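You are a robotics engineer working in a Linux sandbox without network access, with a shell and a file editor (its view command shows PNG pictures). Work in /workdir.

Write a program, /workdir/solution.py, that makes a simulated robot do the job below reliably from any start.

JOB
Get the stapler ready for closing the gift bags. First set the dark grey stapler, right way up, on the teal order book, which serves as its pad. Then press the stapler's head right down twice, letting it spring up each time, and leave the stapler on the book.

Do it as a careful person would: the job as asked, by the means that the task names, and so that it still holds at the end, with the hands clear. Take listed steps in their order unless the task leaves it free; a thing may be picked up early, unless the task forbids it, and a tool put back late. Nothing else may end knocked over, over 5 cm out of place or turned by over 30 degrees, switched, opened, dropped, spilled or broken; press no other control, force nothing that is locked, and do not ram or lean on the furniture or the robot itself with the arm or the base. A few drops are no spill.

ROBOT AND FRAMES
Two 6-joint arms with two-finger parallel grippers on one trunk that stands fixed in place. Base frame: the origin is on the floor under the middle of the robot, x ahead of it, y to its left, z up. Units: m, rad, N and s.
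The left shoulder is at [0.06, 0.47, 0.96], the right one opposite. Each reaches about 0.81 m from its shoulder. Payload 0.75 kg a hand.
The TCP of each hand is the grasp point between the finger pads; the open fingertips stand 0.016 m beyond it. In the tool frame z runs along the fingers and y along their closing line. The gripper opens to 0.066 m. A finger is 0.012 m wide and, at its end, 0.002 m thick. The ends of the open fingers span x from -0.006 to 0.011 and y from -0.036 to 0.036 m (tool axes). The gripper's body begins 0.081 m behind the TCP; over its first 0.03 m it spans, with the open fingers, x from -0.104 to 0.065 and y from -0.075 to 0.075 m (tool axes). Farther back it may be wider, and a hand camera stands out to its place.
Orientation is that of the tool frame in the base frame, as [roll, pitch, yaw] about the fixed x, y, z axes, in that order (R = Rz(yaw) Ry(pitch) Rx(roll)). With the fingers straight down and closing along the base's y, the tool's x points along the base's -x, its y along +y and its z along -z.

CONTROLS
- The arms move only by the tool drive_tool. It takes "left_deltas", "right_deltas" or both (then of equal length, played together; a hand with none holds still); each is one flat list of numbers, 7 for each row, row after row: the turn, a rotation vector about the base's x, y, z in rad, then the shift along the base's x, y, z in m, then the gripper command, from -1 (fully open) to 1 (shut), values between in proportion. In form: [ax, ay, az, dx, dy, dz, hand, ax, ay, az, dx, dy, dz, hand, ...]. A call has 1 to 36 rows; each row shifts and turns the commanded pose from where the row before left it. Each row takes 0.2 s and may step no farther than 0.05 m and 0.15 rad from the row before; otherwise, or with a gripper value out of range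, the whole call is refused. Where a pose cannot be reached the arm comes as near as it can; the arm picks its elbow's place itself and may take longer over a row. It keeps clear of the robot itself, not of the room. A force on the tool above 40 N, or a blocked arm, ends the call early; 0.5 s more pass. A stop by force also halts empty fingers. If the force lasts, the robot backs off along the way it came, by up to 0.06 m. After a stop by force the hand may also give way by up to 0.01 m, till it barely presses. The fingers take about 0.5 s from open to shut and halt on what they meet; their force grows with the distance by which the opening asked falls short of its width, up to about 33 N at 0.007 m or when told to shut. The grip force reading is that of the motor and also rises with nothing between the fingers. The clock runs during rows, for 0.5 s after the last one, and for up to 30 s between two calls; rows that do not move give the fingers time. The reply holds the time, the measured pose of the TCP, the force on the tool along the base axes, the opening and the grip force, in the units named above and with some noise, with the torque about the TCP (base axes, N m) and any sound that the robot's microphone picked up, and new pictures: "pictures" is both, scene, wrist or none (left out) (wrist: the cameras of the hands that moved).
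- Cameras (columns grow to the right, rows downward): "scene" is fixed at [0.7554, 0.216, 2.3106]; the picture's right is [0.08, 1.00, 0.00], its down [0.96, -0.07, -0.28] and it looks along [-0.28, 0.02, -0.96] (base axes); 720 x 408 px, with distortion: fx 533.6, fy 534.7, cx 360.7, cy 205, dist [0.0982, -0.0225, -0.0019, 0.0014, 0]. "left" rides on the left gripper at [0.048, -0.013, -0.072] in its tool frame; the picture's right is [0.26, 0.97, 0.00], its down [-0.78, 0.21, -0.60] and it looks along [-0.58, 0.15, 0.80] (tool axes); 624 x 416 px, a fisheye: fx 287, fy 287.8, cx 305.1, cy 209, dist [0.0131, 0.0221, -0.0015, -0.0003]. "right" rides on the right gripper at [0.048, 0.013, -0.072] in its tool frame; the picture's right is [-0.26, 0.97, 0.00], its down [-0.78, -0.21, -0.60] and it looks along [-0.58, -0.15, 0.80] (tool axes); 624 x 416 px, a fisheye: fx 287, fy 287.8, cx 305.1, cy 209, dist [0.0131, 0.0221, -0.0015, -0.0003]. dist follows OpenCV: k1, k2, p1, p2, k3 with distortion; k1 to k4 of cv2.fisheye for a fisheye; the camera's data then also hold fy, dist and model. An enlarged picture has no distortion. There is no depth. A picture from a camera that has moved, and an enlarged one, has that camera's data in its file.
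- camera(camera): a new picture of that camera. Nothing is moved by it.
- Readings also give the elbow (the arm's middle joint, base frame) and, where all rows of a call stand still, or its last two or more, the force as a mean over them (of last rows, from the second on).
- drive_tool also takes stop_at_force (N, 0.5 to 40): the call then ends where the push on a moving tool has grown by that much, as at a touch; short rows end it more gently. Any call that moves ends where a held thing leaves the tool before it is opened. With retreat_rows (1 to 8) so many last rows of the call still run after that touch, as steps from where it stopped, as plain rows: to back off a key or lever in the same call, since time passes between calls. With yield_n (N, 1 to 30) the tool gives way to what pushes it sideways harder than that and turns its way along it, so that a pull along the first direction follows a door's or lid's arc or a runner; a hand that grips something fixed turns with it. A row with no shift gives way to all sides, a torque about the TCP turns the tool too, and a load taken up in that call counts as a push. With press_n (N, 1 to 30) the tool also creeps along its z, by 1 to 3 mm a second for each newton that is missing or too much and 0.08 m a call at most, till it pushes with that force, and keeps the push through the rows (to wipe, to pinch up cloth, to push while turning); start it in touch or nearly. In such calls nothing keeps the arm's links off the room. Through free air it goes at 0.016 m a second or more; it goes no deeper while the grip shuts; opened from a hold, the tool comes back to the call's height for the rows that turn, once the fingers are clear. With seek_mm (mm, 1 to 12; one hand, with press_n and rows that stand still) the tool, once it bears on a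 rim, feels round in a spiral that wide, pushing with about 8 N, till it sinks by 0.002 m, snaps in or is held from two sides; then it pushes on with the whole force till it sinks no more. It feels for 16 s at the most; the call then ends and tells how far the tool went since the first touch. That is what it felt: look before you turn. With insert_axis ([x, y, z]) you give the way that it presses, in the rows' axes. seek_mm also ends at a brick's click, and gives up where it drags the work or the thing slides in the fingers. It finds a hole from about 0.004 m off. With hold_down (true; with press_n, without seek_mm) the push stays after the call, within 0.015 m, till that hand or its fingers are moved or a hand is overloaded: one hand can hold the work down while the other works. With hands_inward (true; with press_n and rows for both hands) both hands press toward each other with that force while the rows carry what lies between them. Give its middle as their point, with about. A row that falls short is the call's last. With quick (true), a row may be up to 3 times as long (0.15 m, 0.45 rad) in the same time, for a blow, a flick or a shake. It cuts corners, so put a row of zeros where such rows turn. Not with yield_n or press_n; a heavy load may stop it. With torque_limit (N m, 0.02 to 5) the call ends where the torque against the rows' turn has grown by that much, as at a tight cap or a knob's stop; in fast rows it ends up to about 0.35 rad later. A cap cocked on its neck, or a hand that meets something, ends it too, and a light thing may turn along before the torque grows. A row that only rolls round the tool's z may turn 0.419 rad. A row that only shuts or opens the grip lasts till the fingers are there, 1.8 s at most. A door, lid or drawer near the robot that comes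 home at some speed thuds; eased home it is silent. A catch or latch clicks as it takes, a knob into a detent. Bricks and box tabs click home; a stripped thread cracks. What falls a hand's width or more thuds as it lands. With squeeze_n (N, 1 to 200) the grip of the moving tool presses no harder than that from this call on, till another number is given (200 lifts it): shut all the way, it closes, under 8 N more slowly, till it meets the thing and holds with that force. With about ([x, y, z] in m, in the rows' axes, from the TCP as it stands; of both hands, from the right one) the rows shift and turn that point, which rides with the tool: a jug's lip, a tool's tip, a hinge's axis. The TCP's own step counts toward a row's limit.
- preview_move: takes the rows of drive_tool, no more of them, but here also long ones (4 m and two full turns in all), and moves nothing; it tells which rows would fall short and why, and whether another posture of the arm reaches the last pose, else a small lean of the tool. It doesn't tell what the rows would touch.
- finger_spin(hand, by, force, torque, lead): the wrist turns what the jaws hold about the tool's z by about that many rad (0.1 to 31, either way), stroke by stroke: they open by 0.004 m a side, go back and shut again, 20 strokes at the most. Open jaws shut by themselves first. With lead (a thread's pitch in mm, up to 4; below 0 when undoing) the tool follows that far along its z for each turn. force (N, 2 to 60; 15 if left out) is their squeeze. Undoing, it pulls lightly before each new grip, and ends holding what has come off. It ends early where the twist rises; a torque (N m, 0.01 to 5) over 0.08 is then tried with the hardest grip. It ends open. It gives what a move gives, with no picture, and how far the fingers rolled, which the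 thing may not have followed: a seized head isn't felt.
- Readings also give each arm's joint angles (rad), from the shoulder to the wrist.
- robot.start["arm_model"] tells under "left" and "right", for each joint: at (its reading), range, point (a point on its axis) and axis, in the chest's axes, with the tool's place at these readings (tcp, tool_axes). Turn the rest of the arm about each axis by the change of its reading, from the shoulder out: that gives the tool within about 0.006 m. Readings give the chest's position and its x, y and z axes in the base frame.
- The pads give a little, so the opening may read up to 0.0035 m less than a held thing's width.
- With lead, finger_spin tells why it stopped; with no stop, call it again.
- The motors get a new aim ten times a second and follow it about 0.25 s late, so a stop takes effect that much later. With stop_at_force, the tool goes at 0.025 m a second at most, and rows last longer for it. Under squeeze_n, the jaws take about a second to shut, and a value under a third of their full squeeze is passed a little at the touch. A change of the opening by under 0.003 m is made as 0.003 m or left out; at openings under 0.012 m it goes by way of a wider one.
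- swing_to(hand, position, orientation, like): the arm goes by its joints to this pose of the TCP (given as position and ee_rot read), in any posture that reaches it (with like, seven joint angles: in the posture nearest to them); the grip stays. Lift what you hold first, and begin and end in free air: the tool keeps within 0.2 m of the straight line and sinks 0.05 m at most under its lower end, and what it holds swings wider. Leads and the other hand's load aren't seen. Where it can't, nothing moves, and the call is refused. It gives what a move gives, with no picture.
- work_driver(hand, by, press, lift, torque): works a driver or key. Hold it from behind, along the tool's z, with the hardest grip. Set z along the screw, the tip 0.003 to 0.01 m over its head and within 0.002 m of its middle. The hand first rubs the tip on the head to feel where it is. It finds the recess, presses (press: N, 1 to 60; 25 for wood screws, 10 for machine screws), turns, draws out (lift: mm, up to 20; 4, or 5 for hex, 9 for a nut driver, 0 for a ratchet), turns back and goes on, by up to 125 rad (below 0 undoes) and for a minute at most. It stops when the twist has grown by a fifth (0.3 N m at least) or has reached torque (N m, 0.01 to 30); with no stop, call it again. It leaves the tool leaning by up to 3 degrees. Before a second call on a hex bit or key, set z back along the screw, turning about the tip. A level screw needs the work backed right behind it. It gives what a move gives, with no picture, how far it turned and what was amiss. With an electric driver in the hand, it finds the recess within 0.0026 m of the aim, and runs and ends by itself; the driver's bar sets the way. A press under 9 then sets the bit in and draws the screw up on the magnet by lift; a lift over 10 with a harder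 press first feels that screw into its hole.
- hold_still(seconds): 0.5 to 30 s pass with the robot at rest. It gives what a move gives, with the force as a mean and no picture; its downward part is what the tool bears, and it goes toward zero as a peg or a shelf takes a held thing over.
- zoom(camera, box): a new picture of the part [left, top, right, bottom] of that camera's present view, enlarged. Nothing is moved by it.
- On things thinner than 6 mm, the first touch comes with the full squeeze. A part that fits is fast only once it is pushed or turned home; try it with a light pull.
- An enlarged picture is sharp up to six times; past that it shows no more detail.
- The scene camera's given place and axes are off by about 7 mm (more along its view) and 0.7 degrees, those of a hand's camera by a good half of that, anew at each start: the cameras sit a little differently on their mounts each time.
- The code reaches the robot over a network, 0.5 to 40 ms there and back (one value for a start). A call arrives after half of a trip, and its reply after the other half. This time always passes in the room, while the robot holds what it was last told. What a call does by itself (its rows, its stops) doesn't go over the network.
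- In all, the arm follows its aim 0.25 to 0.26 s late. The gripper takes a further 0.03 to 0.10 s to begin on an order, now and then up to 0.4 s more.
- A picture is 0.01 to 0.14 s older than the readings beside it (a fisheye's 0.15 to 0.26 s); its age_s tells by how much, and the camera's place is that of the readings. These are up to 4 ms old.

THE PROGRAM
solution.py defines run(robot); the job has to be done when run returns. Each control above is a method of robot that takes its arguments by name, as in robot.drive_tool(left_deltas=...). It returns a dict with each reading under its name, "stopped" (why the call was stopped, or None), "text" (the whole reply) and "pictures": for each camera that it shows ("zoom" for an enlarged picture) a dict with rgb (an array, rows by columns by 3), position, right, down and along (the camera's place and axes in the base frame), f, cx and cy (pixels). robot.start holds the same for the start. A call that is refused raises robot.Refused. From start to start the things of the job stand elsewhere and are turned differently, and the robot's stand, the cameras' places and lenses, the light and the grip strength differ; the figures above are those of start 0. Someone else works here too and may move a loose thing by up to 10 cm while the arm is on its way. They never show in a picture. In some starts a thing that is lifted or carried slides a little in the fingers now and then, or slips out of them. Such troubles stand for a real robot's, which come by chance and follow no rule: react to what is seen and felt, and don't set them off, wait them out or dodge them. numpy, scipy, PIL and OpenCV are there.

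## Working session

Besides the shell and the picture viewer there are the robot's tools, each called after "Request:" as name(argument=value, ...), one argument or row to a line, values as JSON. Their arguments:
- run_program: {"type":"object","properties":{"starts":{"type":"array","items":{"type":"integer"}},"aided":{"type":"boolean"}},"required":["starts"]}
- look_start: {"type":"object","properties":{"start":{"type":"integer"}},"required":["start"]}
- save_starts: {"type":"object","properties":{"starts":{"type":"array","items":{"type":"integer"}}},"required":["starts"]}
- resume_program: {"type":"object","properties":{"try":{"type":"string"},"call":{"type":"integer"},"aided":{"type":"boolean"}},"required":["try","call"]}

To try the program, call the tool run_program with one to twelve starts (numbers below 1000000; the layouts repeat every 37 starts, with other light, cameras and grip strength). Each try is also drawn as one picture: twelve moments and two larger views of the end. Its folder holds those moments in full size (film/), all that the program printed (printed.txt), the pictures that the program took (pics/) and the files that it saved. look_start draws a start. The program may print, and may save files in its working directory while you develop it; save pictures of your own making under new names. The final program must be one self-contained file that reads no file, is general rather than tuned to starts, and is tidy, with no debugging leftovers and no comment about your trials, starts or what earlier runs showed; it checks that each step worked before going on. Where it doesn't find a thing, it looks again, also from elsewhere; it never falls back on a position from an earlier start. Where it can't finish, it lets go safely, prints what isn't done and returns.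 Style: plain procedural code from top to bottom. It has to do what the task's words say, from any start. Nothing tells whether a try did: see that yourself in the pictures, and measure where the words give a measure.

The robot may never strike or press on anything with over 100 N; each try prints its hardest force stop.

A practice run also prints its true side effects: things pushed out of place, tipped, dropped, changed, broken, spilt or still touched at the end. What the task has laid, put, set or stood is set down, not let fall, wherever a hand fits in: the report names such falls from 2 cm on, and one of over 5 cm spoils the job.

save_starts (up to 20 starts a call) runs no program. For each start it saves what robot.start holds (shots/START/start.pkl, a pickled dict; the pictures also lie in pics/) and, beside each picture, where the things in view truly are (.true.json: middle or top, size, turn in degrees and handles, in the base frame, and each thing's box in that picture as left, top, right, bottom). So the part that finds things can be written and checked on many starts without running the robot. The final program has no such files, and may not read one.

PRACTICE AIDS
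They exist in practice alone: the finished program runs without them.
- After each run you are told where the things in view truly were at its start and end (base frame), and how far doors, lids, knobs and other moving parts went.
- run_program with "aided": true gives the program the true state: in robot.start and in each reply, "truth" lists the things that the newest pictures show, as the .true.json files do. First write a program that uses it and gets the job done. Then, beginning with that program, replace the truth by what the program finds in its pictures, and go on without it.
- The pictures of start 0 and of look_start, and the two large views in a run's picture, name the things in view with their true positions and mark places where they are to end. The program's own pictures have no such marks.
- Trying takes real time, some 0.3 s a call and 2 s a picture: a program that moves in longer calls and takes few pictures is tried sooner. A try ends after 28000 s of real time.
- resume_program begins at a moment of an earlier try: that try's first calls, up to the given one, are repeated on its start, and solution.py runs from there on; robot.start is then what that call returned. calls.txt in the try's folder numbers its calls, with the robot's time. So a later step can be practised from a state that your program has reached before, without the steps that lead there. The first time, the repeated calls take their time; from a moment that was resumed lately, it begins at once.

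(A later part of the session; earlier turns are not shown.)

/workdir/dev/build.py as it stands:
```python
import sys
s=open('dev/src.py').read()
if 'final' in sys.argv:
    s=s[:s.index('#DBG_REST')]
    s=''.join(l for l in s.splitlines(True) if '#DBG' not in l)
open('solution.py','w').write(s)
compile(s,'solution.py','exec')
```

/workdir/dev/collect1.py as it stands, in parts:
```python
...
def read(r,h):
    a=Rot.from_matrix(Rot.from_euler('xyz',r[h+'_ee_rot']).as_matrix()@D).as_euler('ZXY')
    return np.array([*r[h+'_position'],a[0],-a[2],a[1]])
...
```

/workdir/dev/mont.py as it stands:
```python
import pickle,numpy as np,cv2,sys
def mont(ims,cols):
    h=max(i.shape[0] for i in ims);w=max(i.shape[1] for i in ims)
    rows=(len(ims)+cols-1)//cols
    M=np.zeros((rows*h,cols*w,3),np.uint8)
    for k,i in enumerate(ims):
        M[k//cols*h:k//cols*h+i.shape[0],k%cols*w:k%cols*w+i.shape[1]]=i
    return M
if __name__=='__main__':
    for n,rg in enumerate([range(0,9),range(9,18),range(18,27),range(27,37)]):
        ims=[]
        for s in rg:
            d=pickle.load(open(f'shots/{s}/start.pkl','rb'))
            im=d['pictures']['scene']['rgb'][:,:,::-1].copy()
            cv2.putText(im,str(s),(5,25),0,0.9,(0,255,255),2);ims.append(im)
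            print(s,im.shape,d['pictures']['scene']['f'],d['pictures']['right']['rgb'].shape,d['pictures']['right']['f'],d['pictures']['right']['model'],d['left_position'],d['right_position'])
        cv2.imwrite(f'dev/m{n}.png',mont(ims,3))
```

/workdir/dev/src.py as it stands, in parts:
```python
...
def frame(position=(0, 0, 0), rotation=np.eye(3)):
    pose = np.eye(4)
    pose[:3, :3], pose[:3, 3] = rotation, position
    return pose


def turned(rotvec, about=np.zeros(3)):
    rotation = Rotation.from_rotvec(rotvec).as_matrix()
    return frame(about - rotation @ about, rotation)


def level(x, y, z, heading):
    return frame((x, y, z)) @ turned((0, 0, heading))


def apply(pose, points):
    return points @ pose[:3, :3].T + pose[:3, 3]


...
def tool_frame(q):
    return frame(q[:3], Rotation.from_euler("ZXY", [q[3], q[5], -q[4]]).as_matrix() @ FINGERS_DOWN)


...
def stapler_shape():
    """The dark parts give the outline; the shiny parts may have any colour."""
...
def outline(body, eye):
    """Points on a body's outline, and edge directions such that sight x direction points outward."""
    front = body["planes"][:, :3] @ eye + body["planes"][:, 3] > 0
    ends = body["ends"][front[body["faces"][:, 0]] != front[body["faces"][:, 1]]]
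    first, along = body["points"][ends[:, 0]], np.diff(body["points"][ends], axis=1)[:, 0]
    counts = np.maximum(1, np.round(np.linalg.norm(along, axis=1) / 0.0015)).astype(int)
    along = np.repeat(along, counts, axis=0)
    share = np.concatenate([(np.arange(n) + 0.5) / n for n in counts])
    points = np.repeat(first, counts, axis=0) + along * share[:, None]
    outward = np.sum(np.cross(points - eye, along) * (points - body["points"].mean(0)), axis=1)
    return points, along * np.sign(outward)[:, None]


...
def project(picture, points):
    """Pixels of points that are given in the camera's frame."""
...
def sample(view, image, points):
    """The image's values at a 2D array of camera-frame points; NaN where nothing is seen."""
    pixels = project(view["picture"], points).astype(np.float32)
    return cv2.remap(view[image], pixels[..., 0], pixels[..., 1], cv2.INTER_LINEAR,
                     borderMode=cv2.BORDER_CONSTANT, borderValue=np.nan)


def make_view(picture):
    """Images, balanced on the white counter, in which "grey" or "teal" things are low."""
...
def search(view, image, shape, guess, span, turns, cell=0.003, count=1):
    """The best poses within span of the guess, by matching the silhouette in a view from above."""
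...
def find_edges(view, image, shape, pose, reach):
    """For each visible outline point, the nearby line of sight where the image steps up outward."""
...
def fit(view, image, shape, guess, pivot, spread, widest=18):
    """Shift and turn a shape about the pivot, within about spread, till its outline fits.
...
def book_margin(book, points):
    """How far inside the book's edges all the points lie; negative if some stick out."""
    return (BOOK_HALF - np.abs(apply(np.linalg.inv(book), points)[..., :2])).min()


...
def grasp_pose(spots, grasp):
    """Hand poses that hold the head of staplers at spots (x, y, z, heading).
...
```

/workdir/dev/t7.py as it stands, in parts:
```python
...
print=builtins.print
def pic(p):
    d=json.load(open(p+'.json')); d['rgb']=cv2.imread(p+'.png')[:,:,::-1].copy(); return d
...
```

View /workdir/runs/031_start2015/film.png

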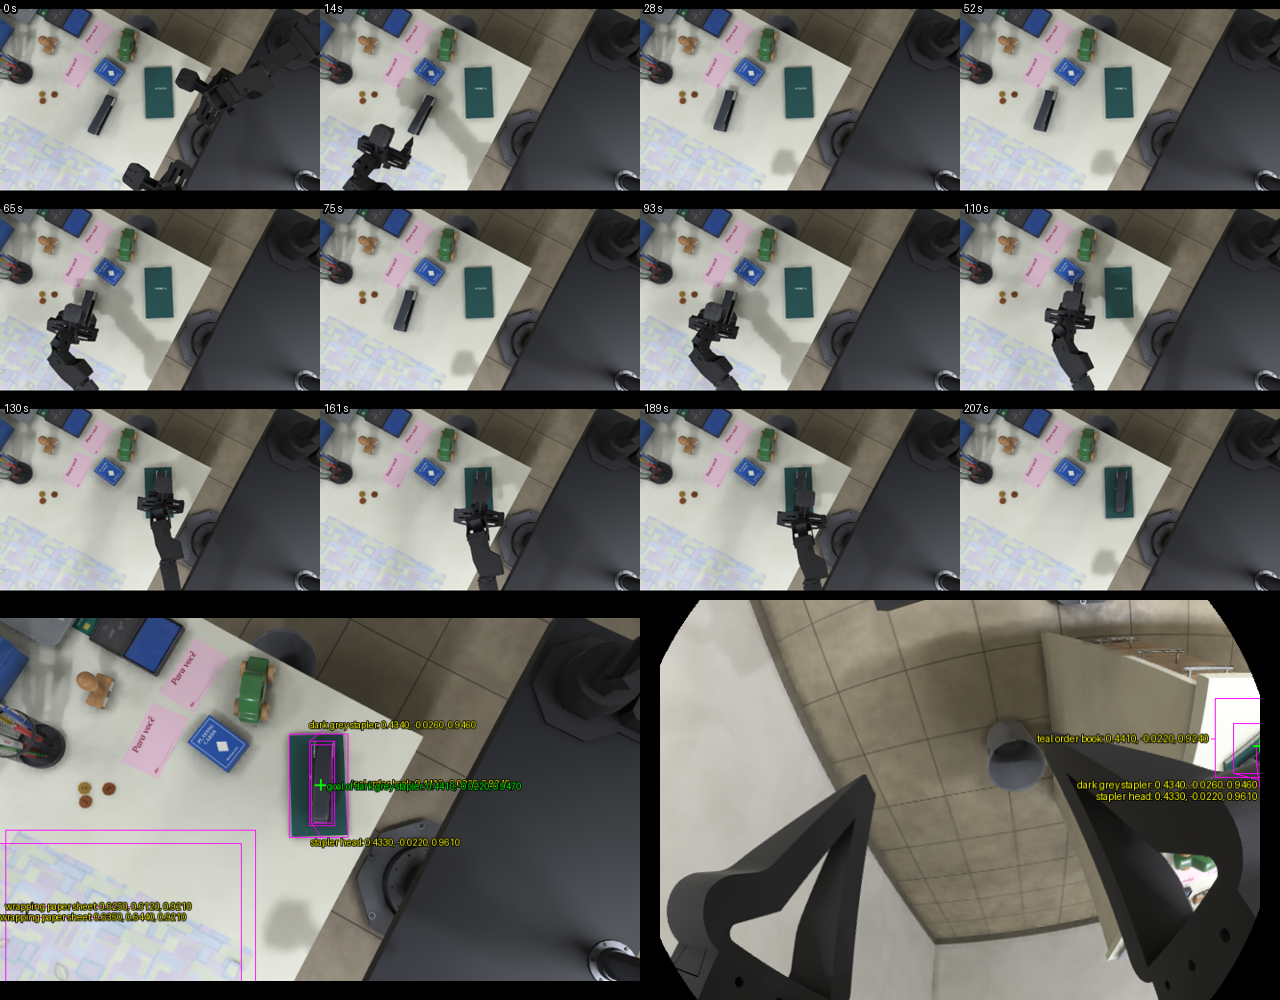

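```bash
cd /workdir; python3 - <<'E'
import sys,cv2; sys.path.insert(0,'dev')
from mont import mont
ims=[]
for n in (28,31,36,39,52,55,59,62,75,78,84,87):
    im=cv2.imread('runs/031_start2015/pics/%03d_left.png'%n); im=cv2.resize(im,None,fx=0.62,fy=0.62,interpolation=cv2.INTER_AREA); cv2.putText(im,str(n),(5,18),0,0.6,(0,0,255),2); ims.append(im)
cv2.imwrite('dev/v.png',mont(ims,4))
E
sed -n 22,62p runs/031_start2015/calls.txt | tr '\n' ';' | cut -c1-1200
```

```text
22 35.5 s hold_still;23 35.6 s camera;24 38.4 s drive_tool;25 39.4 s hold_still;26 39.4 s camera;27 40.4 s drive_tool;28 41.2 s drive_tool;29 42.2 s hold_still;30 42.2 s camera;31 43.2 s drive_tool;32 44.2 s hold_still;33 44.2 s camera;34 45.7 s drive_tool;35 46.6 s drive_tool;36 47.5 s drive_tool;37 51.6 s drive_tool;38 51.7 s camera;39 51.8 s zoom;40 53.5 s zoom;41 58.6 s drive_tool;42 59.7 s hold_still;43 59.7 s camera;44 62.4 s drive_tool;45 63.4 s hold_still;46 63.4 s camera;47 64.7 s drive_tool;48 65.7 s hold_still;49 65.7 s camera;50 66.8 s drive_tool;51 67.8 s hold_still;52 67.8 s camera;53 69.2 s drive_tool;54 70.2 s drive_tool;55 71.1 s drive_tool;56 75.4 s drive_tool;57 75.4 s camera;58 75.6 s zoom;59 76.9 s zoom;60 81.8 s drive_tool;61 82.8 s hold_still;62 82.9 s camera;
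```

View /workdir/dev/v.png

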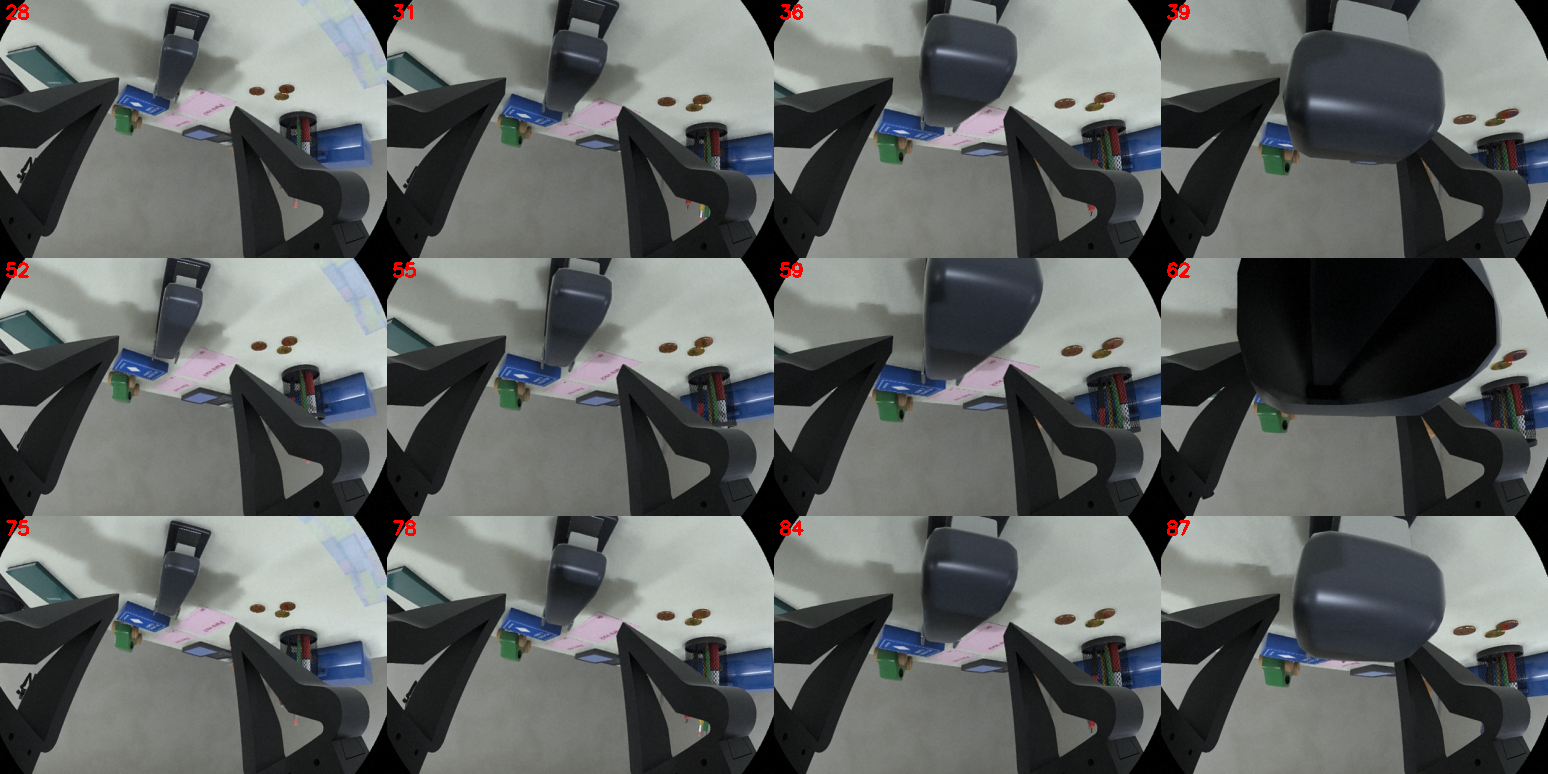

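```bash
cd /workdir; grep -B1 "could not be taken" runs/02[2-59]_*/log.txt | grep " again \| first " | cut -c6-100; echo; grep -h " again " runs/02[2-59]_*/log.txt | awk '{for(i=1;i<=NF;i++) if($i=="sh"){s=$(i+1);n=$(i+3)}; if(n<60) print s,n,int(n/(s+1e-6))}' | sort -k3 -n | tr '\n' ';'
```

```text
022_start72/log.txt-  v005 again        1.5   4.6   3.0   0.2  -0.5   1.3 sh 0.15 n 30  
023_start71/log.txt-  v006 again       -0.6   1.8   0.2   0.1  -0.2  -2.2 sh 0.15 n 22  
023_start77/log.txt-  v005 again        0.0  -0.0   0.0   0.0   0.0   0.0 sh 0.00 n 0  
023_start85/log.txt-  v050 again       16.8  -0.7  -4.8  -0.6  -1.6  -0.4 sh 0.78 n 115  
024_start105/log.txt-  v005 again       -0.7   0.9  -0.3  -0.1   0.1   0.2 sh 0.07 n 14  
024_start89/log.txt-  v006 again        0.9  -2.3  -7.1  -1.8   0.1  -8.7 sh 0.45 n 94  
024_start91/log.txt-  v005 again        3.3  -0.7  -3.2   0.0  -0.6   0.2 sh 0.05 n 7  
024_start95/log.txt-  v005 again        1.6   4.1   0.4   0.1  -0.3  -3.1 sh 0.15 n 30  
025_start93/log.txt-  v007 again       -0.0   0.0   0.0   0.0   0.0   0.0 sh 0.00 n 0  
025_start97/log.txt-  v005 again       -2.5  -2.5  -2.0  -0.0   0.4  -0.1 sh 0.06 n 11  
025_start99/log.txt-  v017 again        4.0   6.4  -2.9   0.2   0.1  -3.9 sh 0.27 n 47  
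029_start206/log.txt-  v007 again       -0.0  -0.3  -0.1  -0.0   0.0  -0.2 sh 0.50 n 10  
029_start206/log.txt-  v028 again        0.0  -0.0   0.0   0.0   0.0   0.0 sh 0.00 n 0  
029_start221/log.txt-  v019 again       -6.0   8.4   5.6   0.3   0.6  -4.4 sh 0.24 n 45  
029_start224/log.txt-  v005 again       -3.4  -4.3   1.9  -0.1   0.1   0.2 sh 0.06 n 12  
029_start227/log.txt-  v005 again       -0.2   1.7   5.4   2.1   0.0   0.2 sh 0.40 n 83  
029_start233/log.txt-  v020 again       -2.6   0.3   2.3   0.2   0.4   0.9 sh 0.10 n 18  
029_start233/log.txt-  v059 first        5.6   1.2  -5.8   3.0  -2.5   4.4 sh 0.77 n 183 o 1.12
029_start233/log.txt-  v067 first        7.0  -0.1  -5.5   3.0  -2.6   4.4 sh 0.75 n 180 o 1.17

0.00 0 0;0.00 0 0;0.00 0 0;0.50 10 19;0.79 30 37;0.88 49 55;0.95 57 59;0.67 48 71;0.80 57 71;0.05 7 139;0.15 22 146;0.27 47 174;0.10 18 179;0.06 11 183;0.24 45 187;0.06 12 199;0.07 14 199;0.15 30 199;0.15 30 199;
```

```bash
cd /workdir; cat > dev/t10.py <<'E'
import sys,collections; sys.path.insert(0,'dev')
from t7 import *
view=make_view(pic('runs/031_start2015/pics/062_left'))
mount=frame((0.048,-0.013,-0.072),Rotation.from_matrix(np.column_stack([[0.26,0.97,0],[-0.78,0.21,-0.6],[-0.58,0.15,0.8]])).as_matrix())
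rng=np.random.default_rng(0); sh=stapler_shape()
for turn in (0,np.pi):
  for lean,back in ((35,0),(39,0),(41,.012),(44,.012),(47,.024),(50,.024),(47,.04)):
    C=collections.Counter(); N=[]
    for k in range(150):
        q=grasp_pose(np.zeros(4),(turn,np.radians(lean),back))+(k>0)*rng.normal(0,1,6)*[.004,.002,.004,.02,.03,.02]
        view['camera']=tool_frame(q)@mount
        try: N.append(len(find_edges(view,'grey',sh,np.eye(4),4)['points']))
        except Exception as e: C[type(e).__name__]+=1
    print(round(turn),lean,back,'nominal',N[0],'pct',np.percentile(N,[5,25,50]),dict(C))
E
python3 dev/t10.py
```

```text
0 35 0 nominal 184 pct [152.45 179.   184.  ] {}
0 39 0 nominal 180 pct [152. 169. 177.] {}
0 41 0.012 nominal 165 pct [151.45 154.   165.5 ] {}
0 44 0.012 nominal 150 pct [150. 152. 156.] {}
0 47 0.024 nominal 162 pct [151. 156. 160.] {}
0 50 0.024 nominal 161 pct [115.45 151.25 159.5 ] {}
0 47 0.04 nominal 178 pct [152.   172.25 178.  ] {}
3 35 0 nominal 116 pct [ 41.   77.5 114. ] {}
3 39 0 nominal 99 pct [ 2.45 44.   93.  ] {}
3 41 0.012 nominal 78 pct [ 33.35  68.25 119.  ] {}
3 44 0.012 nominal 82 pct [27.8 54.  83. ] {}
3 47 0.024 nominal 134 pct [ 82.45 119.25 147.5 ] {}
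3 50 0.024 nominal 144 pct [109.45 143.25 166.5 ] {}
3 47 0.04 nominal 192 pct [165.9  188.25 204.5 ] {}
```

```bash
cd /workdir; sed -i 's/for lean,back in .*/for lean,back in ((39,0),(42,0),(45,0),(45,-.01),(50,0)):/; s/for turn in (0,np.pi)/for turn in (np.pi,)/; s/range(150)/range(400)/' dev/t10.py; python3 dev/t10.py
```

```text
3 39 0 nominal 99 pct [ 2.  46.  96.5] {}
3 42 0 nominal 28 pct [ 0.95 20.   65.5 ] {}
3 45 0 nominal 34 pct [ 0. 15. 45.] {}
3 45 -0.01 nominal 0 pct [ 0.   0.  39.5] {'error': 30, 'ValueError': 16}
3 50 0 nominal 52 pct [ 3.95 35.   74.  ] {}
```

```bash
cd /workdir; cp dev/src.py dev/src_v9.py; python3 - <<'E'
s=open('/workdir/dev/src.py').read()
old='''    share = np.concatenate([(np.arange(n) + 0.5) / n for n in counts])
'''
new='''    share = np.array([(i + 0.5) / n for n in counts for i in range(n)])
'''
assert old in s; s=s.replace(old,new)
old='''    pixels = project(view["picture"], points).astype(np.float32)
    return cv2.remap('''
new='''    if not points.size:
        return np.zeros(points.shape[:-1])
    pixels = project(view["picture"], points).astype(np.float32)
    return cv2.remap('''
assert old in s; s=s.replace(old,new)
open('/workdir/dev/src.py','w').write(s)
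E
python3 dev/t10.py; cat > dev/t11.py <<'E'
import sys,time; sys.path.insert(0,'dev')
from t7 import *
import src_v9, src
view=make_view(pic('runs/031_start2015/pics/062_left'))
mount=frame((0.048,-0.013,-0.072),Rotation.from_matrix(np.column_stack([[0.26,0.97,0],[-0.78,0.21,-0.6],[-0.58,0.15,0.8]])).as_matrix())
sp=np.array([0.004,0.004,0.003,0.015,0.015,0.03])
for back in (-0.012,-0.02,-0.04):
    q=grasp_pose(np.zeros(4),(np.pi,np.radians(47),back)); view['camera']=tool_frame(q)@mount
    print(back,src.fit(view,'grey',stapler_shape(),np.eye(4),q[:3],sp)[1:])
near=make_view(pic('runs/026_start1000/pics/133_zoom')); g=level(0.44,0.02,0.926,np.radians(-140))@turned((0.27,0,0))
for m in (src_v9,src):
    t=time.time(); r=m.fit(near,'grey',m.stapler_shape(),g,g[:3,3],np.array([0.02,0.02,0.006,0.02,0.02,0.1])); print(r[1:],'%.2f s'%(time.time()-t))
E
python3 dev/t11.py; python3 dev/build.py final; grep -c "DBG\|dbg\|pickle\|truth\|open(" solution.py; awk 'length>115' solution.py; md5sum solution.py; wc -l solution.py
```

```text
3 39 0 nominal 99 pct [ 2.  46.  96.5] {}
3 42 0 nominal 28 pct [ 0.95 20.   65.5 ] {}
3 45 0 nominal 34 pct [ 0. 15. 45.] {}
3 45 -0.01 nominal 0 pct [ 0.   0.  16.5] {}
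3 50 0 nominal 52 pct [ 3.95 35.   74.  ] {}
-0.012 (np.float64(0.0), np.int64(0), np.float64(3.0))
-0.02 (np.float64(0.0), np.int64(0), np.float64(3.0))
-0.04 (np.float64(0.0), np.int64(0), np.float64(3.0))
(np.float64(0.9298245614035088), np.int64(212), np.float64(0.507683713773855)) 0.07 s
(np.float64(0.9298245614035088), np.int64(212), np.float64(0.507683713773855)) 0.07 s
0
50aa31a55da4813834047fa31a16b4ca  solution.py
910 solution.py
```

Request:
run_program(
  starts=[2024,2025,2026,2027,2028,2029,2030,2031,2032,2033,2034,2035],
  aided=false,
)

```text
start 2024: the program ran to its end; ended at 182 s after 188 calls; force stops 0; side effects: none; picture: runs/032_start2024/film.png
truly, at the start (base frame, m): dark grey stapler middle [0.426, 0.141, 0.937], turned -143.0 degrees; teal order book middle [0.501, -0.061, 0.924], turned -35.0 degrees; stapler head middle [0.424, 0.144, 0.952], turned to -0.0 degrees (shut 0.0, open 8.0); toy car middle [0.68, -0.12, 0.951], turned -70.0 degrees; pack of cards middle [0.69, 0.0, 0.929], turned -98.0 degrees
truly, at the end (base frame, m): dark grey stapler middle [0.502, -0.062, 0.946], turned -33.0 degrees; teal order book middle [0.501, -0.061, 0.924], turned -35.0 degrees; stapler head middle [0.5, -0.066, 0.961], turned to -0.0 degrees (shut 0.0, open 8.0)
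truly, parts that move: stapler head turns from 0 (shut) to 8 (open) degrees: -0 at the start, -0 to 8 on the way, -0 at the end; top counter unit drawer slides from 0 (shut) to 455 (open) mm: 0 at the start, 0 to 0 on the way, 0 at the end
Done: the stapler stands on the book and its head was pressed twice.

start 2025: the program ran to its end; ended at 214 s after 199 calls; force stops 0; side effects: none; picture: runs/032_start2025/film.png
truly, at the start (base frame, m): dark grey stapler middle [0.487, -0.045, 0.937], turned -161.0 degrees; teal order book middle [0.419, -0.203, 0.924], turned 88.0 degrees; stapler head middle [0.486, -0.041, 0.952], turned to -0.0 degrees (shut 0.0, open 8.0); toy car middle [0.63, -0.27, 0.951], turned -70.0 degrees; pack of cards middle [0.64, -0.15, 0.929], turned -98.0 degrees
truly, at the end (base frame, m): dark grey stapler middle [0.417, -0.205, 0.946], turned 88.0 degrees; teal order book middle [0.419, -0.203, 0.924], turned 89.0 degrees; stapler head middle [0.421, -0.205, 0.961], turned to -0.0 degrees (shut 0.0, open 8.0); wrapping paper sheet middle [0.625, 0.462, 0.921], its own corners [[0.375, 0.764, 0.92], [0.396, 0.144, 0.92], [0.875, 0.16, 0.92], [0.855, 0.78, 0.921]], 100% lying open; wrapping paper sheet middle [0.635, 0.494, 0.921], its own corners [[0.383, 0.795, 0.92], [0.407, 0.176, 0.925], [0.886, 0.194, 0.92], [0.863, 0.813, 0.921]], 100% lying open
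truly, parts that move: stapler head turns from 0 (shut) to 8 (open) degrees: -0 at the start, -0 to 8 on the way, -0 at the end; top counter unit drawer slides from 0 (shut) to 455 (open) mm: 0 at the start, 0 to 0 on the way, 0 at the end
The stapler could not be taken where it had been seen; looking again.
Done: the stapler stands on the book and its head was pressed twice.

start 2026: the program ran to its end; ended at 182 s after 188 calls; force stops 0; side effects: none; picture: runs/032_start2026/film.png
truly, at the start (base frame, m): dark grey stapler middle [0.52, 0.093, 0.937], turned -142.0 degrees; teal order book middle [0.355, -0.184, 0.924], turned -5.0 degrees; stapler head middle [0.518, 0.096, 0.952], turned to -0.0 degrees (shut 0.0, open 8.0); folded wrapping sheet middle [0.573, 0.66, 0.923], its own corners [[0.332, 0.688, 0.922], [0.33, 0.743, 0.921], [0.81, 0.757, 0.922], [0.812, 0.701, 0.922]], 47% lying open; wrapping paper sheet middle [0.556, 0.613, 0.92], its own corners [[0.354, 0.899, 0.92], [0.283, 0.394, 0.923], [0.758, 0.327, 0.92], [0.829, 0.832, 0.92]], 100% lying open; wrapping paper sheet middle [0.609, 0.608, 0.92], its own corners [[0.422, 0.946, 0.923], [0.322, 0.349, 0.92], [0.796, 0.27, 0.92], [0.896, 0.867, 0.92]], 100% lying open; wrapping paper sheet middle [0.585, 0.544, 0.921], its own corners [[0.333, 0.845, 0.92], [0.357, 0.226, 0.925], [0.836, 0.244, 0.92], [0.813, 0.863, 0.921]], 100% lying open; wrapping paper sheet middle [0.575, 0.512, 0.921], its own corners [[0.325, 0.814, 0.92], [0.346, 0.194, 0.92], [0.825, 0.21, 0.92], [0.805, 0.83, 0.921]], 100% lying open; toy car middle [0.58, -0.22, 0.951], turned -70.0 degrees; pack of cards middle [0.59, -0.1, 0.929], turned -98.0 degrees
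truly, at the end (base frame, m): dark grey stapler middle [0.352, -0.18, 0.946], turned 175.0 degrees; teal order book middle [0.355, -0.184, 0.924], turned -5.0 degrees; stapler head middle [0.352, -0.176, 0.961], turned to -0.0 degrees (shut 0.0, open 8.0); wrapping paper sheet middle [0.575, 0.512, 0.921], its own corners [[0.325, 0.814, 0.92], [0.346, 0.194, 0.92], [0.825, 0.21, 0.92], [0.805, 0.83, 0.921]], 100% lying open; wrapping paper sheet middle [0.585, 0.544, 0.921], its own corners [[0.333, 0.845, 0.92], [0.357, 0.226, 0.925], [0.836, 0.244, 0.92], [0.813, 0.863, 0.921]], 100% lying open
truly, parts that move: stapler head turns from 0 (shut) to 8 (open) degrees: -0 at the start, -0 to 8 on the way, -0 at the end
Done: the stapler stands on the book and its head was pressed twice.

start 2027: the program ran to its end; ended at 194 s after 189 calls; force stops 0; side effects: none; picture: runs/032_start2027/film.png
truly, at the start (base frame, m): dark grey stapler middle [0.555, 0.165, 0.937], turned 150.0 degrees; teal order book middle [0.439, -0.096, 0.924], turned -127.0 degrees; stapler head middle [0.557, 0.168, 0.952], turned to -0.0 degrees (shut 0.0, open 8.0); toy car middle [0.63, -0.17, 0.951], turned -70.0 degrees; pack of cards middle [0.64, -0.05, 0.929], turned -98.0 degrees
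truly, at the end (base frame, m): dark grey stapler middle [0.437, -0.094, 0.946], turned 48.0 degrees; teal order book middle [0.439, -0.095, 0.924], turned -127.0 degrees; stapler head middle [0.44, -0.097, 0.961], turned to -0.0 degrees (shut 0.0, open 8.0); wrapping paper sheet middle [0.625, 0.562, 0.921], its own corners [[0.375, 0.864, 0.92], [0.396, 0.244, 0.92], [0.875, 0.26, 0.92], [0.855, 0.88, 0.921]], 100% lying open; wrapping paper sheet middle [0.606, 0.663, 0.92], its own corners [[0.404, 0.949, 0.92], [0.333, 0.444, 0.923], [0.808, 0.377, 0.92], [0.879, 0.882, 0.92]], 100% lying open; wrapping paper sheet middle [0.635, 0.594, 0.921], its own corners [[0.383, 0.895, 0.92], [0.407, 0.276, 0.925], [0.886, 0.294, 0.92], [0.863, 0.913, 0.921]], 100% lying open
truly, parts that move: stapler head turns from 0 (shut) to 8 (open) degrees: -0 at the start, -0 to 8 on the way, -0 at the end; top counter unit drawer slides from 0 (shut) to 455 (open) mm: 0 at the start, 0 to 0 on the way, 0 at the end
Done: the stapler stands on the book and its head was pressed twice.

start 2028: the program ran to its end; ended at 178 s after 176 calls; force stops 1, the hardest at 46 N; side effects: none; picture: runs/032_start2028/film.png
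truly, at the start (base frame, m): dark grey stapler middle [0.508, 0.075, 0.937], turned -97.0 degrees; teal order book middle [0.424, -0.164, 0.924], turned 135.0 degrees; stapler head middle [0.504, 0.075, 0.952], turned to -0.0 degrees (shut 0.0, open 8.0); folded wrapping sheet middle [0.623, 0.61, 0.923], its own corners [[0.382, 0.638, 0.922], [0.38, 0.693, 0.921], [0.86, 0.707, 0.922], [0.862, 0.651, 0.922]], 47% lying open; wrapping paper sheet middle [0.606, 0.563, 0.92], its own corners [[0.404, 0.849, 0.92], [0.333, 0.344, 0.923], [0.808, 0.277, 0.92], [0.879, 0.782, 0.92]], 100% lying open; wrapping paper sheet middle [0.659, 0.558, 0.92], its own corners [[0.472, 0.896, 0.923], [0.372, 0.299, 0.92], [0.846, 0.22, 0.92], [0.946, 0.817, 0.92]], 100% lying open; pack of cards middle [0.64, -0.15, 0.929], turned -98.0 degrees; wrapping paper sheet middle [0.635, 0.494, 0.921], its own corners [[0.383, 0.795, 0.92], [0.407, 0.176, 0.925], [0.886, 0.194, 0.92], [0.863, 0.813, 0.921]], 100% lying open; toy car middle [0.63, -0.27, 0.951], turned -70.0 degrees; wrapping paper sheet middle [0.625, 0.462, 0.921], its own corners [[0.375, 0.764, 0.92], [0.396, 0.144, 0.92], [0.875, 0.16, 0.92], [0.855, 0.78, 0.921]], 100% lying open
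truly, at the end (base frame, m): dark grey stapler middle [0.426, -0.16, 0.946], turned 134.0 degrees; teal order book middle [0.424, -0.164, 0.924], turned 135.0 degrees; stapler head middle [0.429, -0.158, 0.961], turned to -0.0 degrees (shut 0.0, open 8.0); wrapping paper sheet middle [0.625, 0.462, 0.921], its own corners [[0.375, 0.764, 0.92], [0.396, 0.144, 0.92], [0.875, 0.16, 0.92], [0.855, 0.78, 0.921]], 100% lying open; wrapping paper sheet middle [0.635, 0.494, 0.921], its own corners [[0.383, 0.795, 0.92], [0.407, 0.176, 0.925], [0.886, 0.194, 0.92], [0.863, 0.813, 0.921]], 100% lying open; wrapping paper sheet middle [0.659, 0.558, 0.92], its own corners [[0.472, 0.896, 0.923], [0.372, 0.299, 0.92], [0.846, 0.22, 0.92], [0.946, 0.817, 0.92]], 100% lying open
truly, parts that move: stapler head turns from 0 (shut) to 8 (open) degrees: -0 at the start, -0 to 8 on the way, -0 at the end; top counter unit drawer slides from 0 (shut) to 455 (open) mm: 0 at the start, 0 to 0 on the way, 0 at the end
Done: the stapler stands on the book and its head was pressed twice.

start 2029: the program ran to its end; ended at 178 s after 179 calls; force stops 1, the hardest at 40 N; side effects: none; picture: runs/032_start2029/film.png
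truly, at the start (base frame, m): dark grey stapler middle [0.431, 0.116, 0.937], turned -40.0 degrees; teal order book middle [0.519, -0.082, 0.924], turned -29.0 degrees; stapler head middle [0.428, 0.113, 0.952], turned to -0.0 degrees (shut 0.0, open 8.0); toy car middle [0.68, -0.12, 0.951], turned -70.0 degrees; pack of cards middle [0.69, 0.0, 0.929], turned -98.0 degrees
truly, at the end (base frame, m): dark grey stapler middle [0.53, -0.072, 0.946], turned -30.0 degrees; teal order book middle [0.519, -0.082, 0.924], turned -29.0 degrees; stapler head middle [0.528, -0.076, 0.961], turned to -0.0 degrees (shut 0.0, open 8.0)
truly, parts that move: stapler head turns from 0 (shut) to 8 (open) degrees: -0 at the start, -0 to 8 on the way, -0 at the end; top counter unit drawer slides from 0 (shut) to 455 (open) mm: 0 at the start, 0 to 0 on the way, 0 at the end
Done: the stapler stands on the book and its head was pressed twice.

start 2030: the program ran to its end; ended at 128 s after 130 calls; force stops 0; side effects: none; picture: runs/032_start2030/film.png
truly, at the start (base frame, m): dark grey stapler middle [0.535, -0.041, 0.937], turned 36.0 degrees; teal order book middle [0.39, -0.271, 0.924], turned 61.0 degrees; stapler head middle [0.537, -0.044, 0.952], turned to -0.0 degrees (shut 0.0, open 8.0); folded wrapping sheet middle [0.573, 0.56, 0.923], its own corners [[0.332, 0.588, 0.922], [0.33, 0.643, 0.921], [0.81, 0.657, 0.922], [0.812, 0.601, 0.922]], 47% lying open; wrapping paper sheet middle [0.556, 0.513, 0.92], its own corners [[0.354, 0.799, 0.92], [0.283, 0.294, 0.923], [0.758, 0.227, 0.92], [0.829, 0.732, 0.92]], 100% lying open; toy car middle [0.58, -0.32, 0.951], turned -70.0 degrees; pack of cards middle [0.59,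 -0.2, 0.929], turned -98.0 degrees; wrapping paper sheet middle [0.609, 0.508, 0.92], its own corners [[0.422, 0.846, 0.923], [0.322, 0.249, 0.92], [0.796, 0.17, 0.92], [0.895, 0.767, 0.92]], 100% lying open; wrapping paper sheet middle [0.585, 0.444, 0.921], its own corners [[0.333, 0.745, 0.92], [0.357, 0.126, 0.925], [0.836, 0.144, 0.92], [0.813, 0.763, 0.921]], 100% lying open; wrapping paper sheet middle [0.575, 0.412, 0.921], its own corners [[0.325, 0.714, 0.92], [0.346, 0.094, 0.92], [0.825, 0.11, 0.92], [0.805, 0.73, 0.921]], 100% lying open; gift card middle [0.7, -0.295, 0.92], turned -93.0 degrees; gift card middle [0.7, -0.15, 0.92], turned -86.0 degrees
truly, at the end (base frame, m): dark grey stapler middle [0.388, -0.261, 0.946], turned -119.0 degrees; teal order book middle [0.39, -0.271, 0.924], turned 61.0 degrees; stapler head middle [0.384, -0.259, 0.961], turned to -0.0 degrees (shut 0.0, open 8.0); wrapping paper sheet middle [0.556, 0.513, 0.92], its own corners [[0.354, 0.799, 0.92], [0.283, 0.294, 0.923], [0.758, 0.227, 0.92], [0.829, 0.732, 0.92]], 100% lying open; folded wrapping sheet middle [0.573, 0.56, 0.923], its own corners [[0.332, 0.588, 0.922], [0.33, 0.643, 0.921], [0.81, 0.657, 0.922], [0.812, 0.601, 0.922]], 47% lying open; wrapping paper sheet middle [0.575, 0.412, 0.921], its own corners [[0.325, 0.714, 0.92], [0.346, 0.094, 0.92], [0.825, 0.11, 0.92], [0.805, 0.73, 0.921]], 100% lying open; wrapping paper sheet middle [0.585, 0.444, 0.921], its own corners [[0.333, 0.745, 0.92], [0.357, 0.126, 0.925], [0.836, 0.144, 0.92], [0.813, 0.763, 0.921]], 100% lying open; toy car middle [0.58, -0.32, 0.951], turned -70.0 degrees; wrapping paper sheet middle [0.609, 0.508, 0.92], its own corners [[0.422, 0.846, 0.923], [0.322, 0.249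, 0.92], [0.796, 0.17, 0.92], [0.895, 0.767, 0.92]], 100% lying open
truly, parts that move: stapler head turns from 0 (shut) to 8 (open) degrees: -0 at the start, -0 to 8 on the way, -0 at the end
Done: the stapler stands on the book and its head was pressed twice.

start 2031: the program ran to its end; ended at 181 s after 181 calls; force stops 0; side effects: none; picture: runs/032_start2031/film.png
truly, at the start (base frame, m): dark grey stapler middle [0.386, 0.16, 0.937], turned 55.0 degrees; teal order book middle [0.402, -0.009, 0.924], turned -95.0 degrees; stapler head middle [0.389, 0.158, 0.952], turned to -0.0 degrees (shut 0.0, open 8.0)
truly, at the end (base frame, m): dark grey stapler middle [0.406, -0.01, 0.946], turned -93.0 degrees; teal order book middle [0.402, -0.008, 0.924], turned -95.0 degrees; stapler head middle [0.403, -0.009, 0.961], turned to -0.0 degrees (shut 0.0, open 8.0); wrapping paper sheet middle [0.625, 0.562, 0.921], its own corners [[0.375, 0.864, 0.92], [0.396, 0.244, 0.92], [0.875, 0.26, 0.92], [0.855, 0.88, 0.921]], 100% lying open; wrapping paper sheet middle [0.606, 0.663, 0.92], its own corners [[0.404, 0.949, 0.92], [0.333, 0.444, 0.923], [0.808, 0.377, 0.92], [0.879, 0.882, 0.92]], 100% lying open; wrapping paper sheet middle [0.635, 0.594, 0.921], its own corners [[0.383, 0.895, 0.92], [0.407, 0.276, 0.925], [0.886, 0.294, 0.92], [0.863, 0.913, 0.921]], 100% lying open
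truly, parts that move: stapler head turns from 0 (shut) to 8 (open) degrees: -0 at the start, -0 to 8 on the way, -0 at the end; top counter unit drawer slides from 0 (shut) to 455 (open) mm: 0 at the start, 0 to 0 on the way, 0 at the end
Done: the stapler stands on the book and its head was pressed twice.

start 2032: the program ran to its end; ended at 130 s after 129 calls; force stops 0; side effects: none; picture: runs/032_start2032/film.png
truly, at the start (base frame, m): dark grey stapler middle [0.352, 0.162, 0.937], turned -59.0 degrees; teal order book middle [0.384, 0.004, 0.924], turned 70.0 degrees; stapler head middle [0.349, 0.16, 0.952], turned to -0.0 degrees (shut 0.0, open 8.0); pack of cards middle [0.59, 0.0, 0.929], turned -98.0 degrees
truly, at the end (base frame, m): dark grey stapler middle [0.384, -0.002, 0.946], turned -110.0 degrees; teal order book middle [0.384, 0.003, 0.924], turned 70.0 degrees; stapler head middle [0.381, -0.001, 0.961], turned to -0.0 degrees (shut 0.0, open 8.0); wrapping paper sheet middle [0.575, 0.612, 0.921], its own corners [[0.325, 0.914, 0.92], [0.346, 0.294, 0.92], [0.825, 0.31, 0.92], [0.805, 0.93, 0.921]], 100% lying open; wrapping paper sheet middle [0.585, 0.644, 0.921], its own corners [[0.333, 0.945, 0.92], [0.357, 0.326, 0.925], [0.836, 0.344, 0.92], [0.813, 0.963, 0.921]], 100% lying open; wrapping paper sheet middle [0.556, 0.713, 0.92], its own corners [[0.354, 0.999, 0.92], [0.283, 0.494, 0.923], [0.758, 0.427, 0.92], [0.829, 0.932, 0.92]], 100% lying open; folded wrapping sheet middle [0.573, 0.76, 0.923], its own corners [[0.332, 0.788, 0.922], [0.33, 0.843, 0.921], [0.81, 0.857, 0.922], [0.812, 0.801, 0.922]], 47% lying open; wrapping paper sheet middle [0.609, 0.708, 0.92], its own corners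 [[0.422, 1.046, 0.923], [0.322, 0.449, 0.92], [0.796, 0.37, 0.92], [0.895, 0.967, 0.92]], 100% lying open
truly, parts that move: stapler head turns from 0 (shut) to 8 (open) degrees: -0 at the start, -0 to 8 on the way, -0 at the end
Done: the stapler stands on the book and its head was pressed twice.

start 2033: the program ran to its end; ended at 178 s after 161 calls; force stops 1, the hardest at 45 N; side effects: none; picture: runs/032_start2033/film.png
truly, at the start (base frame, m): dark grey stapler middle [0.343, 0.141, 0.937], turned 19.0 degrees; teal order book middle [0.415, -0.082, 0.924], turned 21.0 degrees; stapler head middle [0.344, 0.137, 0.952], turned to -0.0 degrees (shut 0.0, open 8.0); toy car middle [0.58, -0.12, 0.951], turned -70.0 degrees; pack of cards middle [0.59, 0.0, 0.929], turned -98.0 degrees; coin middle [0.726, 0.17, 0.921], turned -10.0 degrees
truly, at the end (base frame, m): dark grey stapler middle [0.418, -0.077, 0.946], turned 22.0 degrees; teal order book middle [0.415, -0.081, 0.924], turned 21.0 degrees; stapler head middle [0.419, -0.081, 0.961], turned to -0.0 degrees (shut 0.0, open 8.0); wrapping paper sheet middle [0.575, 0.612, 0.921], its own corners [[0.325, 0.914, 0.92], [0.346, 0.294, 0.92], [0.825, 0.31, 0.92], [0.805, 0.93, 0.921]], 100% lying open; wrapping paper sheet middle [0.585, 0.644, 0.921], its own corners [[0.333, 0.945, 0.92], [0.357, 0.326, 0.925], [0.836, 0.344, 0.92], [0.813, 0.963, 0.921]], 100% lying open; wrapping paper sheet middle [0.556, 0.713, 0.92], its own corners [[0.354, 0.999, 0.92], [0.283, 0.494, 0.923], [0.758, 0.427, 0.92], [0.829, 0.932, 0.92]], 100% lying open; folded wrapping sheet middle [0.573, 0.76, 0.923], its own corners [[0.332, 0.788, 0.922], [0.33, 0.843, 0.921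], [0.81, 0.857, 0.922], [0.812, 0.801, 0.922]], 47% lying open
truly, parts that move: stapler head turns from 0 (shut) to 8 (open) degrees: -0 at the start, -0 to 8 on the way, -0 at the end
The stapler could not be taken where it had been seen; looking again.
The stapler slipped from the fingers; looking for it.
Done: the stapler stands on the book and its head was pressed twice.

start 2034: the program ran to its end; ended at 243 s after 241 calls; force stops 0; side effects: none; picture: runs/032_start2034/film.png
truly, at the start (base frame, m): dark grey stapler middle [0.388, 0.179, 0.937], turned -67.0 degrees; teal order book middle [0.449, -0.115, 0.924], turned -178.0 degrees; stapler head middle [0.384, 0.177, 0.952], turned to -0.0 degrees (shut 0.0, open 8.0); toy car middle [0.63, -0.17, 0.951], turned -70.0 degrees; pack of cards middle [0.64, -0.05, 0.929], turned -98.0 degrees
truly, at the end (base frame, m): dark grey stapler middle [0.448, -0.117, 0.946], turned 3.0 degrees; teal order book middle [0.449, -0.115, 0.924], turned -177.0 degrees; stapler head middle [0.449, -0.121, 0.961], turned to -0.0 degrees (shut 0.0, open 8.0); wrapping paper sheet middle [0.625, 0.562, 0.921], its own corners [[0.375, 0.864, 0.92], [0.396, 0.244, 0.92], [0.875, 0.26, 0.92], [0.855, 0.88, 0.921]], 100% lying open; wrapping paper sheet middle [0.606, 0.663, 0.92], its own corners [[0.404, 0.949, 0.92], [0.333, 0.444, 0.923], [0.808, 0.377, 0.92], [0.88, 0.882, 0.92]], 100% lying open; wrapping paper sheet middle [0.635, 0.594, 0.921], its own corners [[0.383, 0.895, 0.92], [0.407, 0.276, 0.925], [0.887, 0.294, 0.92], [0.863, 0.913, 0.921]], 100% lying open
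truly, parts that move: stapler head turns from 0 (shut) to 8 (open) degrees: -0 at the start, -0 to 8 on the way, -0 at the end; top counter unit drawer slides from 0 (shut) to 455 (open) mm: 0 at the start, 0 to 0 on the way, 0 at the end
The stapler could not be taken where it had been seen; looking again.
Done: the stapler stands on the book and its head was pressed twice.

start 2035: the program ran to its end; ended at 206 s after 206 calls; force stops 0; side effects: none; picture: runs/032_start2035/film.png
truly, at the start (base frame, m): dark grey stapler middle [0.5, 0.118, 0.937], turned -32.0 degrees; teal order book middle [0.414, -0.122, 0.924], turned -67.0 degrees; stapler head middle [0.498, 0.115, 0.952], turned to -0.0 degrees (shut 0.0, open 8.0); wrapping paper sheet middle [0.606, 0.663, 0.92], its own corners [[0.404, 0.949, 0.92], [0.333, 0.444, 0.923], [0.808, 0.377, 0.92], [0.879, 0.882, 0.92]], 100% lying open; folded wrapping sheet middle [0.623, 0.71, 0.923], its own corners [[0.382, 0.738, 0.922], [0.38, 0.793, 0.921], [0.86, 0.807, 0.922], [0.862, 0.751, 0.922]], 47% lying open; toy car middle [0.63, -0.17, 0.951], turned -70.0 degrees; wrapping paper sheet middle [0.635, 0.594, 0.921], its own corners [[0.383, 0.895, 0.92], [0.407, 0.276, 0.925], [0.886, 0.294, 0.92], [0.863, 0.913, 0.921]], 100% lying open; pack of cards middle [0.64, -0.05, 0.929], turned -98.0 degrees; wrapping paper sheet middle [0.659, 0.658, 0.92], its own corners [[0.472, 0.996, 0.923], [0.372, 0.399, 0.92], [0.846, 0.32, 0.92], [0.945, 0.917, 0.92]], 100% lying open; wrapping paper sheet middle [0.625, 0.562, 0.921], its own corners [[0.375, 0.864, 0.92], [0.396, 0.244, 0.92], [0.875, 0.26, 0.92], [0.855, 0.88, 0.921]], 100% lying open
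truly, at the end (base frame, m): dark grey stapler middle [0.424, -0.115, 0.946], turned -69.0 degrees; teal order book middle [0.414, -0.122, 0.924], turned -67.0 degrees; stapler head middle [0.42, -0.116, 0.961], turned to -0.0 degrees (shut 0.0, open 8.0); wrapping paper sheet middle [0.625, 0.562, 0.921], its own corners [[0.375, 0.864, 0.92], [0.396, 0.244, 0.92], [0.875, 0.26, 0.92], [0.855, 0.88, 0.921]], 100% lying open; wrapping paper sheet middle [0.606, 0.663, 0.92], its own corners [[0.404, 0.949, 0.92], [0.333, 0.444, 0.923], [0.808, 0.377, 0.92], [0.879, 0.882, 0.92]], 100% lying open; wrapping paper sheet middle [0.635, 0.594, 0.921], its own corners [[0.383, 0.895, 0.92], [0.407, 0.276, 0.925], [0.886, 0.294, 0.92], [0.863, 0.913, 0.921]], 100% lying open
truly, parts that move: stapler head turns from 0 (shut) to 8 (open) degrees: -0 at the start, -0 to 8 on the way, -0 at the end; top counter unit drawer slides from 0 (shut) to 455 (open) mm: 0 at the start, 0 to 0 on the way, 0 at the end
The stapler slipped from the fingers; looking for it.
Done: the stapler stands on the book and its head was pressed twice.
```

```bash
cd /workdir; python3 - <<'E'
import sys,glob,cv2,numpy as np,re; sys.path.insert(0,'dev')
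from mont import mont
import src
T={2024:((.502,-.062,-33),(.501,-.061,-35)),2025:((.417,-.205,88),(.419,-.203,89)),2026:((.352,-.18,175),(.355,-.184,-5)),2027:((.437,-.094,48),(.439,-.095,-127)),
2028:((.426,-.16,134),(.424,-.164,135)),2029:((.53,-.072,-30),(.519,-.082,-29)),2030:((.388,-.261,-119),(.39,-.271,61)),2031:((.406,-.01,-93),(.402,-.008,-95)),
2032:((.384,-.002,-110),(.384,.003,70)),2033:((.418,-.077,22),(.415,-.081,21)),2034:((.448,-.117,3),(.449,-.115,-177)),2035:((.424,-.115,-69),(.414,-.122,-67))}
P=lambda t:src.level(t[0],t[1],0,np.radians(t[2]-90))
ims=[]; out=[]
for k,(s,b) in T.items():
    out.append('%d:%.0f'%(k,1e3*src.book_margin(P(b),src.apply(P(s),src.FOOT))))
    im=cv2.imread(sorted(glob.glob('runs/032_start%d/pics/*zoom.png'%k))[-1]); im=cv2.resize(im,(380,217),interpolation=cv2.INTER_AREA); cv2.putText(im,str(k),(5,18),0,0.6,(0,0,255),2); ims.append(im)
sys.stdout.write('foot margin mm '+' '.join(out)+'\n'); cv2.imwrite('dev/v.png',mont(ims,4))
for f in sorted(glob.glob('runs/029_*/log.txt')):
    peaks=[];cur=0
    for l in open(f):
        m=re.search(r'push .*0\.9\d*\) ([-\d.]+) \(',l)
        if m: cur=max(cur,float(m[1]))
        if '  pressed' in l: peaks.append(cur); cur=0
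    sys.stdout.write('%s %s; '%(f[14:17],peaks))
E
echo; md5sum solution.py runs/032_start2035/solution.py; grep -n "#" solution.py | cut -c1-130
```

```text
foot margin mm 2024:19 2025:18 2026:16 2027:16 2028:15 2029:6 2030:13 2031:15 2032:18 2033:17 2034:18 2035:7
200 [8.0, 8.0]; 203 [8.0, 8.0]; 206 [8.0, 8.0]; 209 [8.0, 8.0]; 212 [8.0, 8.0]; 215 [8.0, 8.0]; 218 [8.0, 8.0]; 221 [8.0, 8.0]; 224 [8.0, 8.0]; 227 [8.0, 8.0]; 230 [8.0, 8.0]; 233 [8.0, 8.0]; 
50aa31a55da4813834047fa31a16b4ca  solution.py
50aa31a55da4813834047fa31a16b4ca  runs/032_start2035/solution.py
18:COUNTER = 0.92                        # height of the counter top
19:BOOK_HALF = np.array([0.095, 0.051])  # half length and half width of the book
22:THUMB_SPOT = np.array([0.055, 0.0, 0.054])  # in the stapler's frame: x towards its nose, z up
23:STAPLER_ROLLS = (0, -0.27, 0.27)      # it stands level, or with one side on the book's edge
24:FINGERTIP = np.array([0.004, 0.0, 0.016])  # end of the shut fingers, in the tool frame
25:WRIST = 0.2                           # from the wrist's centre to the TCP
26:EASY_STRETCH, FULL_STRETCH = 0.578, 0.6  # from the shoulder to the wrist's centre
27:PRESS_STRETCHES = (0.5, 0.52, 0.535, 0.55)  # a bent elbow leaves more of the force for the push
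28:CARRY_HEIGHT = 0.034                  # of the stapler's foot over the counter
29:FIRM = 37.0                           # a push just short of the force at which the arm stops
34:# A fitted pose, the share and the number of outline points that edges confirm, and a mean error in pixels.
38:# ---------------------------------------------------------------- geometry
80:# ---------------------------------------------------------------- shapes
158:# ---------------------------------------------------------------- pictures
205:            "grey": 1.26 * np.sqrt(np.minimum(not_grey, 0.9)) - 0.37,  # the root weakens shadows' edges
324:# ---------------------------------------------------------------- moving the arms
450:# ---------------------------------------------------------------- looking
501:        # The right stance looks tilted only by the few degrees that the hand's readings are off.
516:    # Edges before a dark background go unconfirmed, so less is asked of a fit that stays in place.
547:            # Highlights and shadows can draw the search aside: start from beside it too, in every stance.
616:# ---------------------------------------------------------------- planning
656:    # Held far from its middle, the stapler may swing down between the fingers.
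679:# ---------------------------------------------------------------- picking up and setting down
743:    arrivals, stride = 0, 0.01  # the first leg is the shortest, as the hand sags when the elbow starts to bend
798:# ---------------------------------------------------------------- pressing
822:        # The fingertips follow the head's arc, which runs a little towards the nose.
836:        # The head was still yielding at the limit of a slow push: one firm stroke takes it home.
879:# ---------------------------------------------------------------- the job
```

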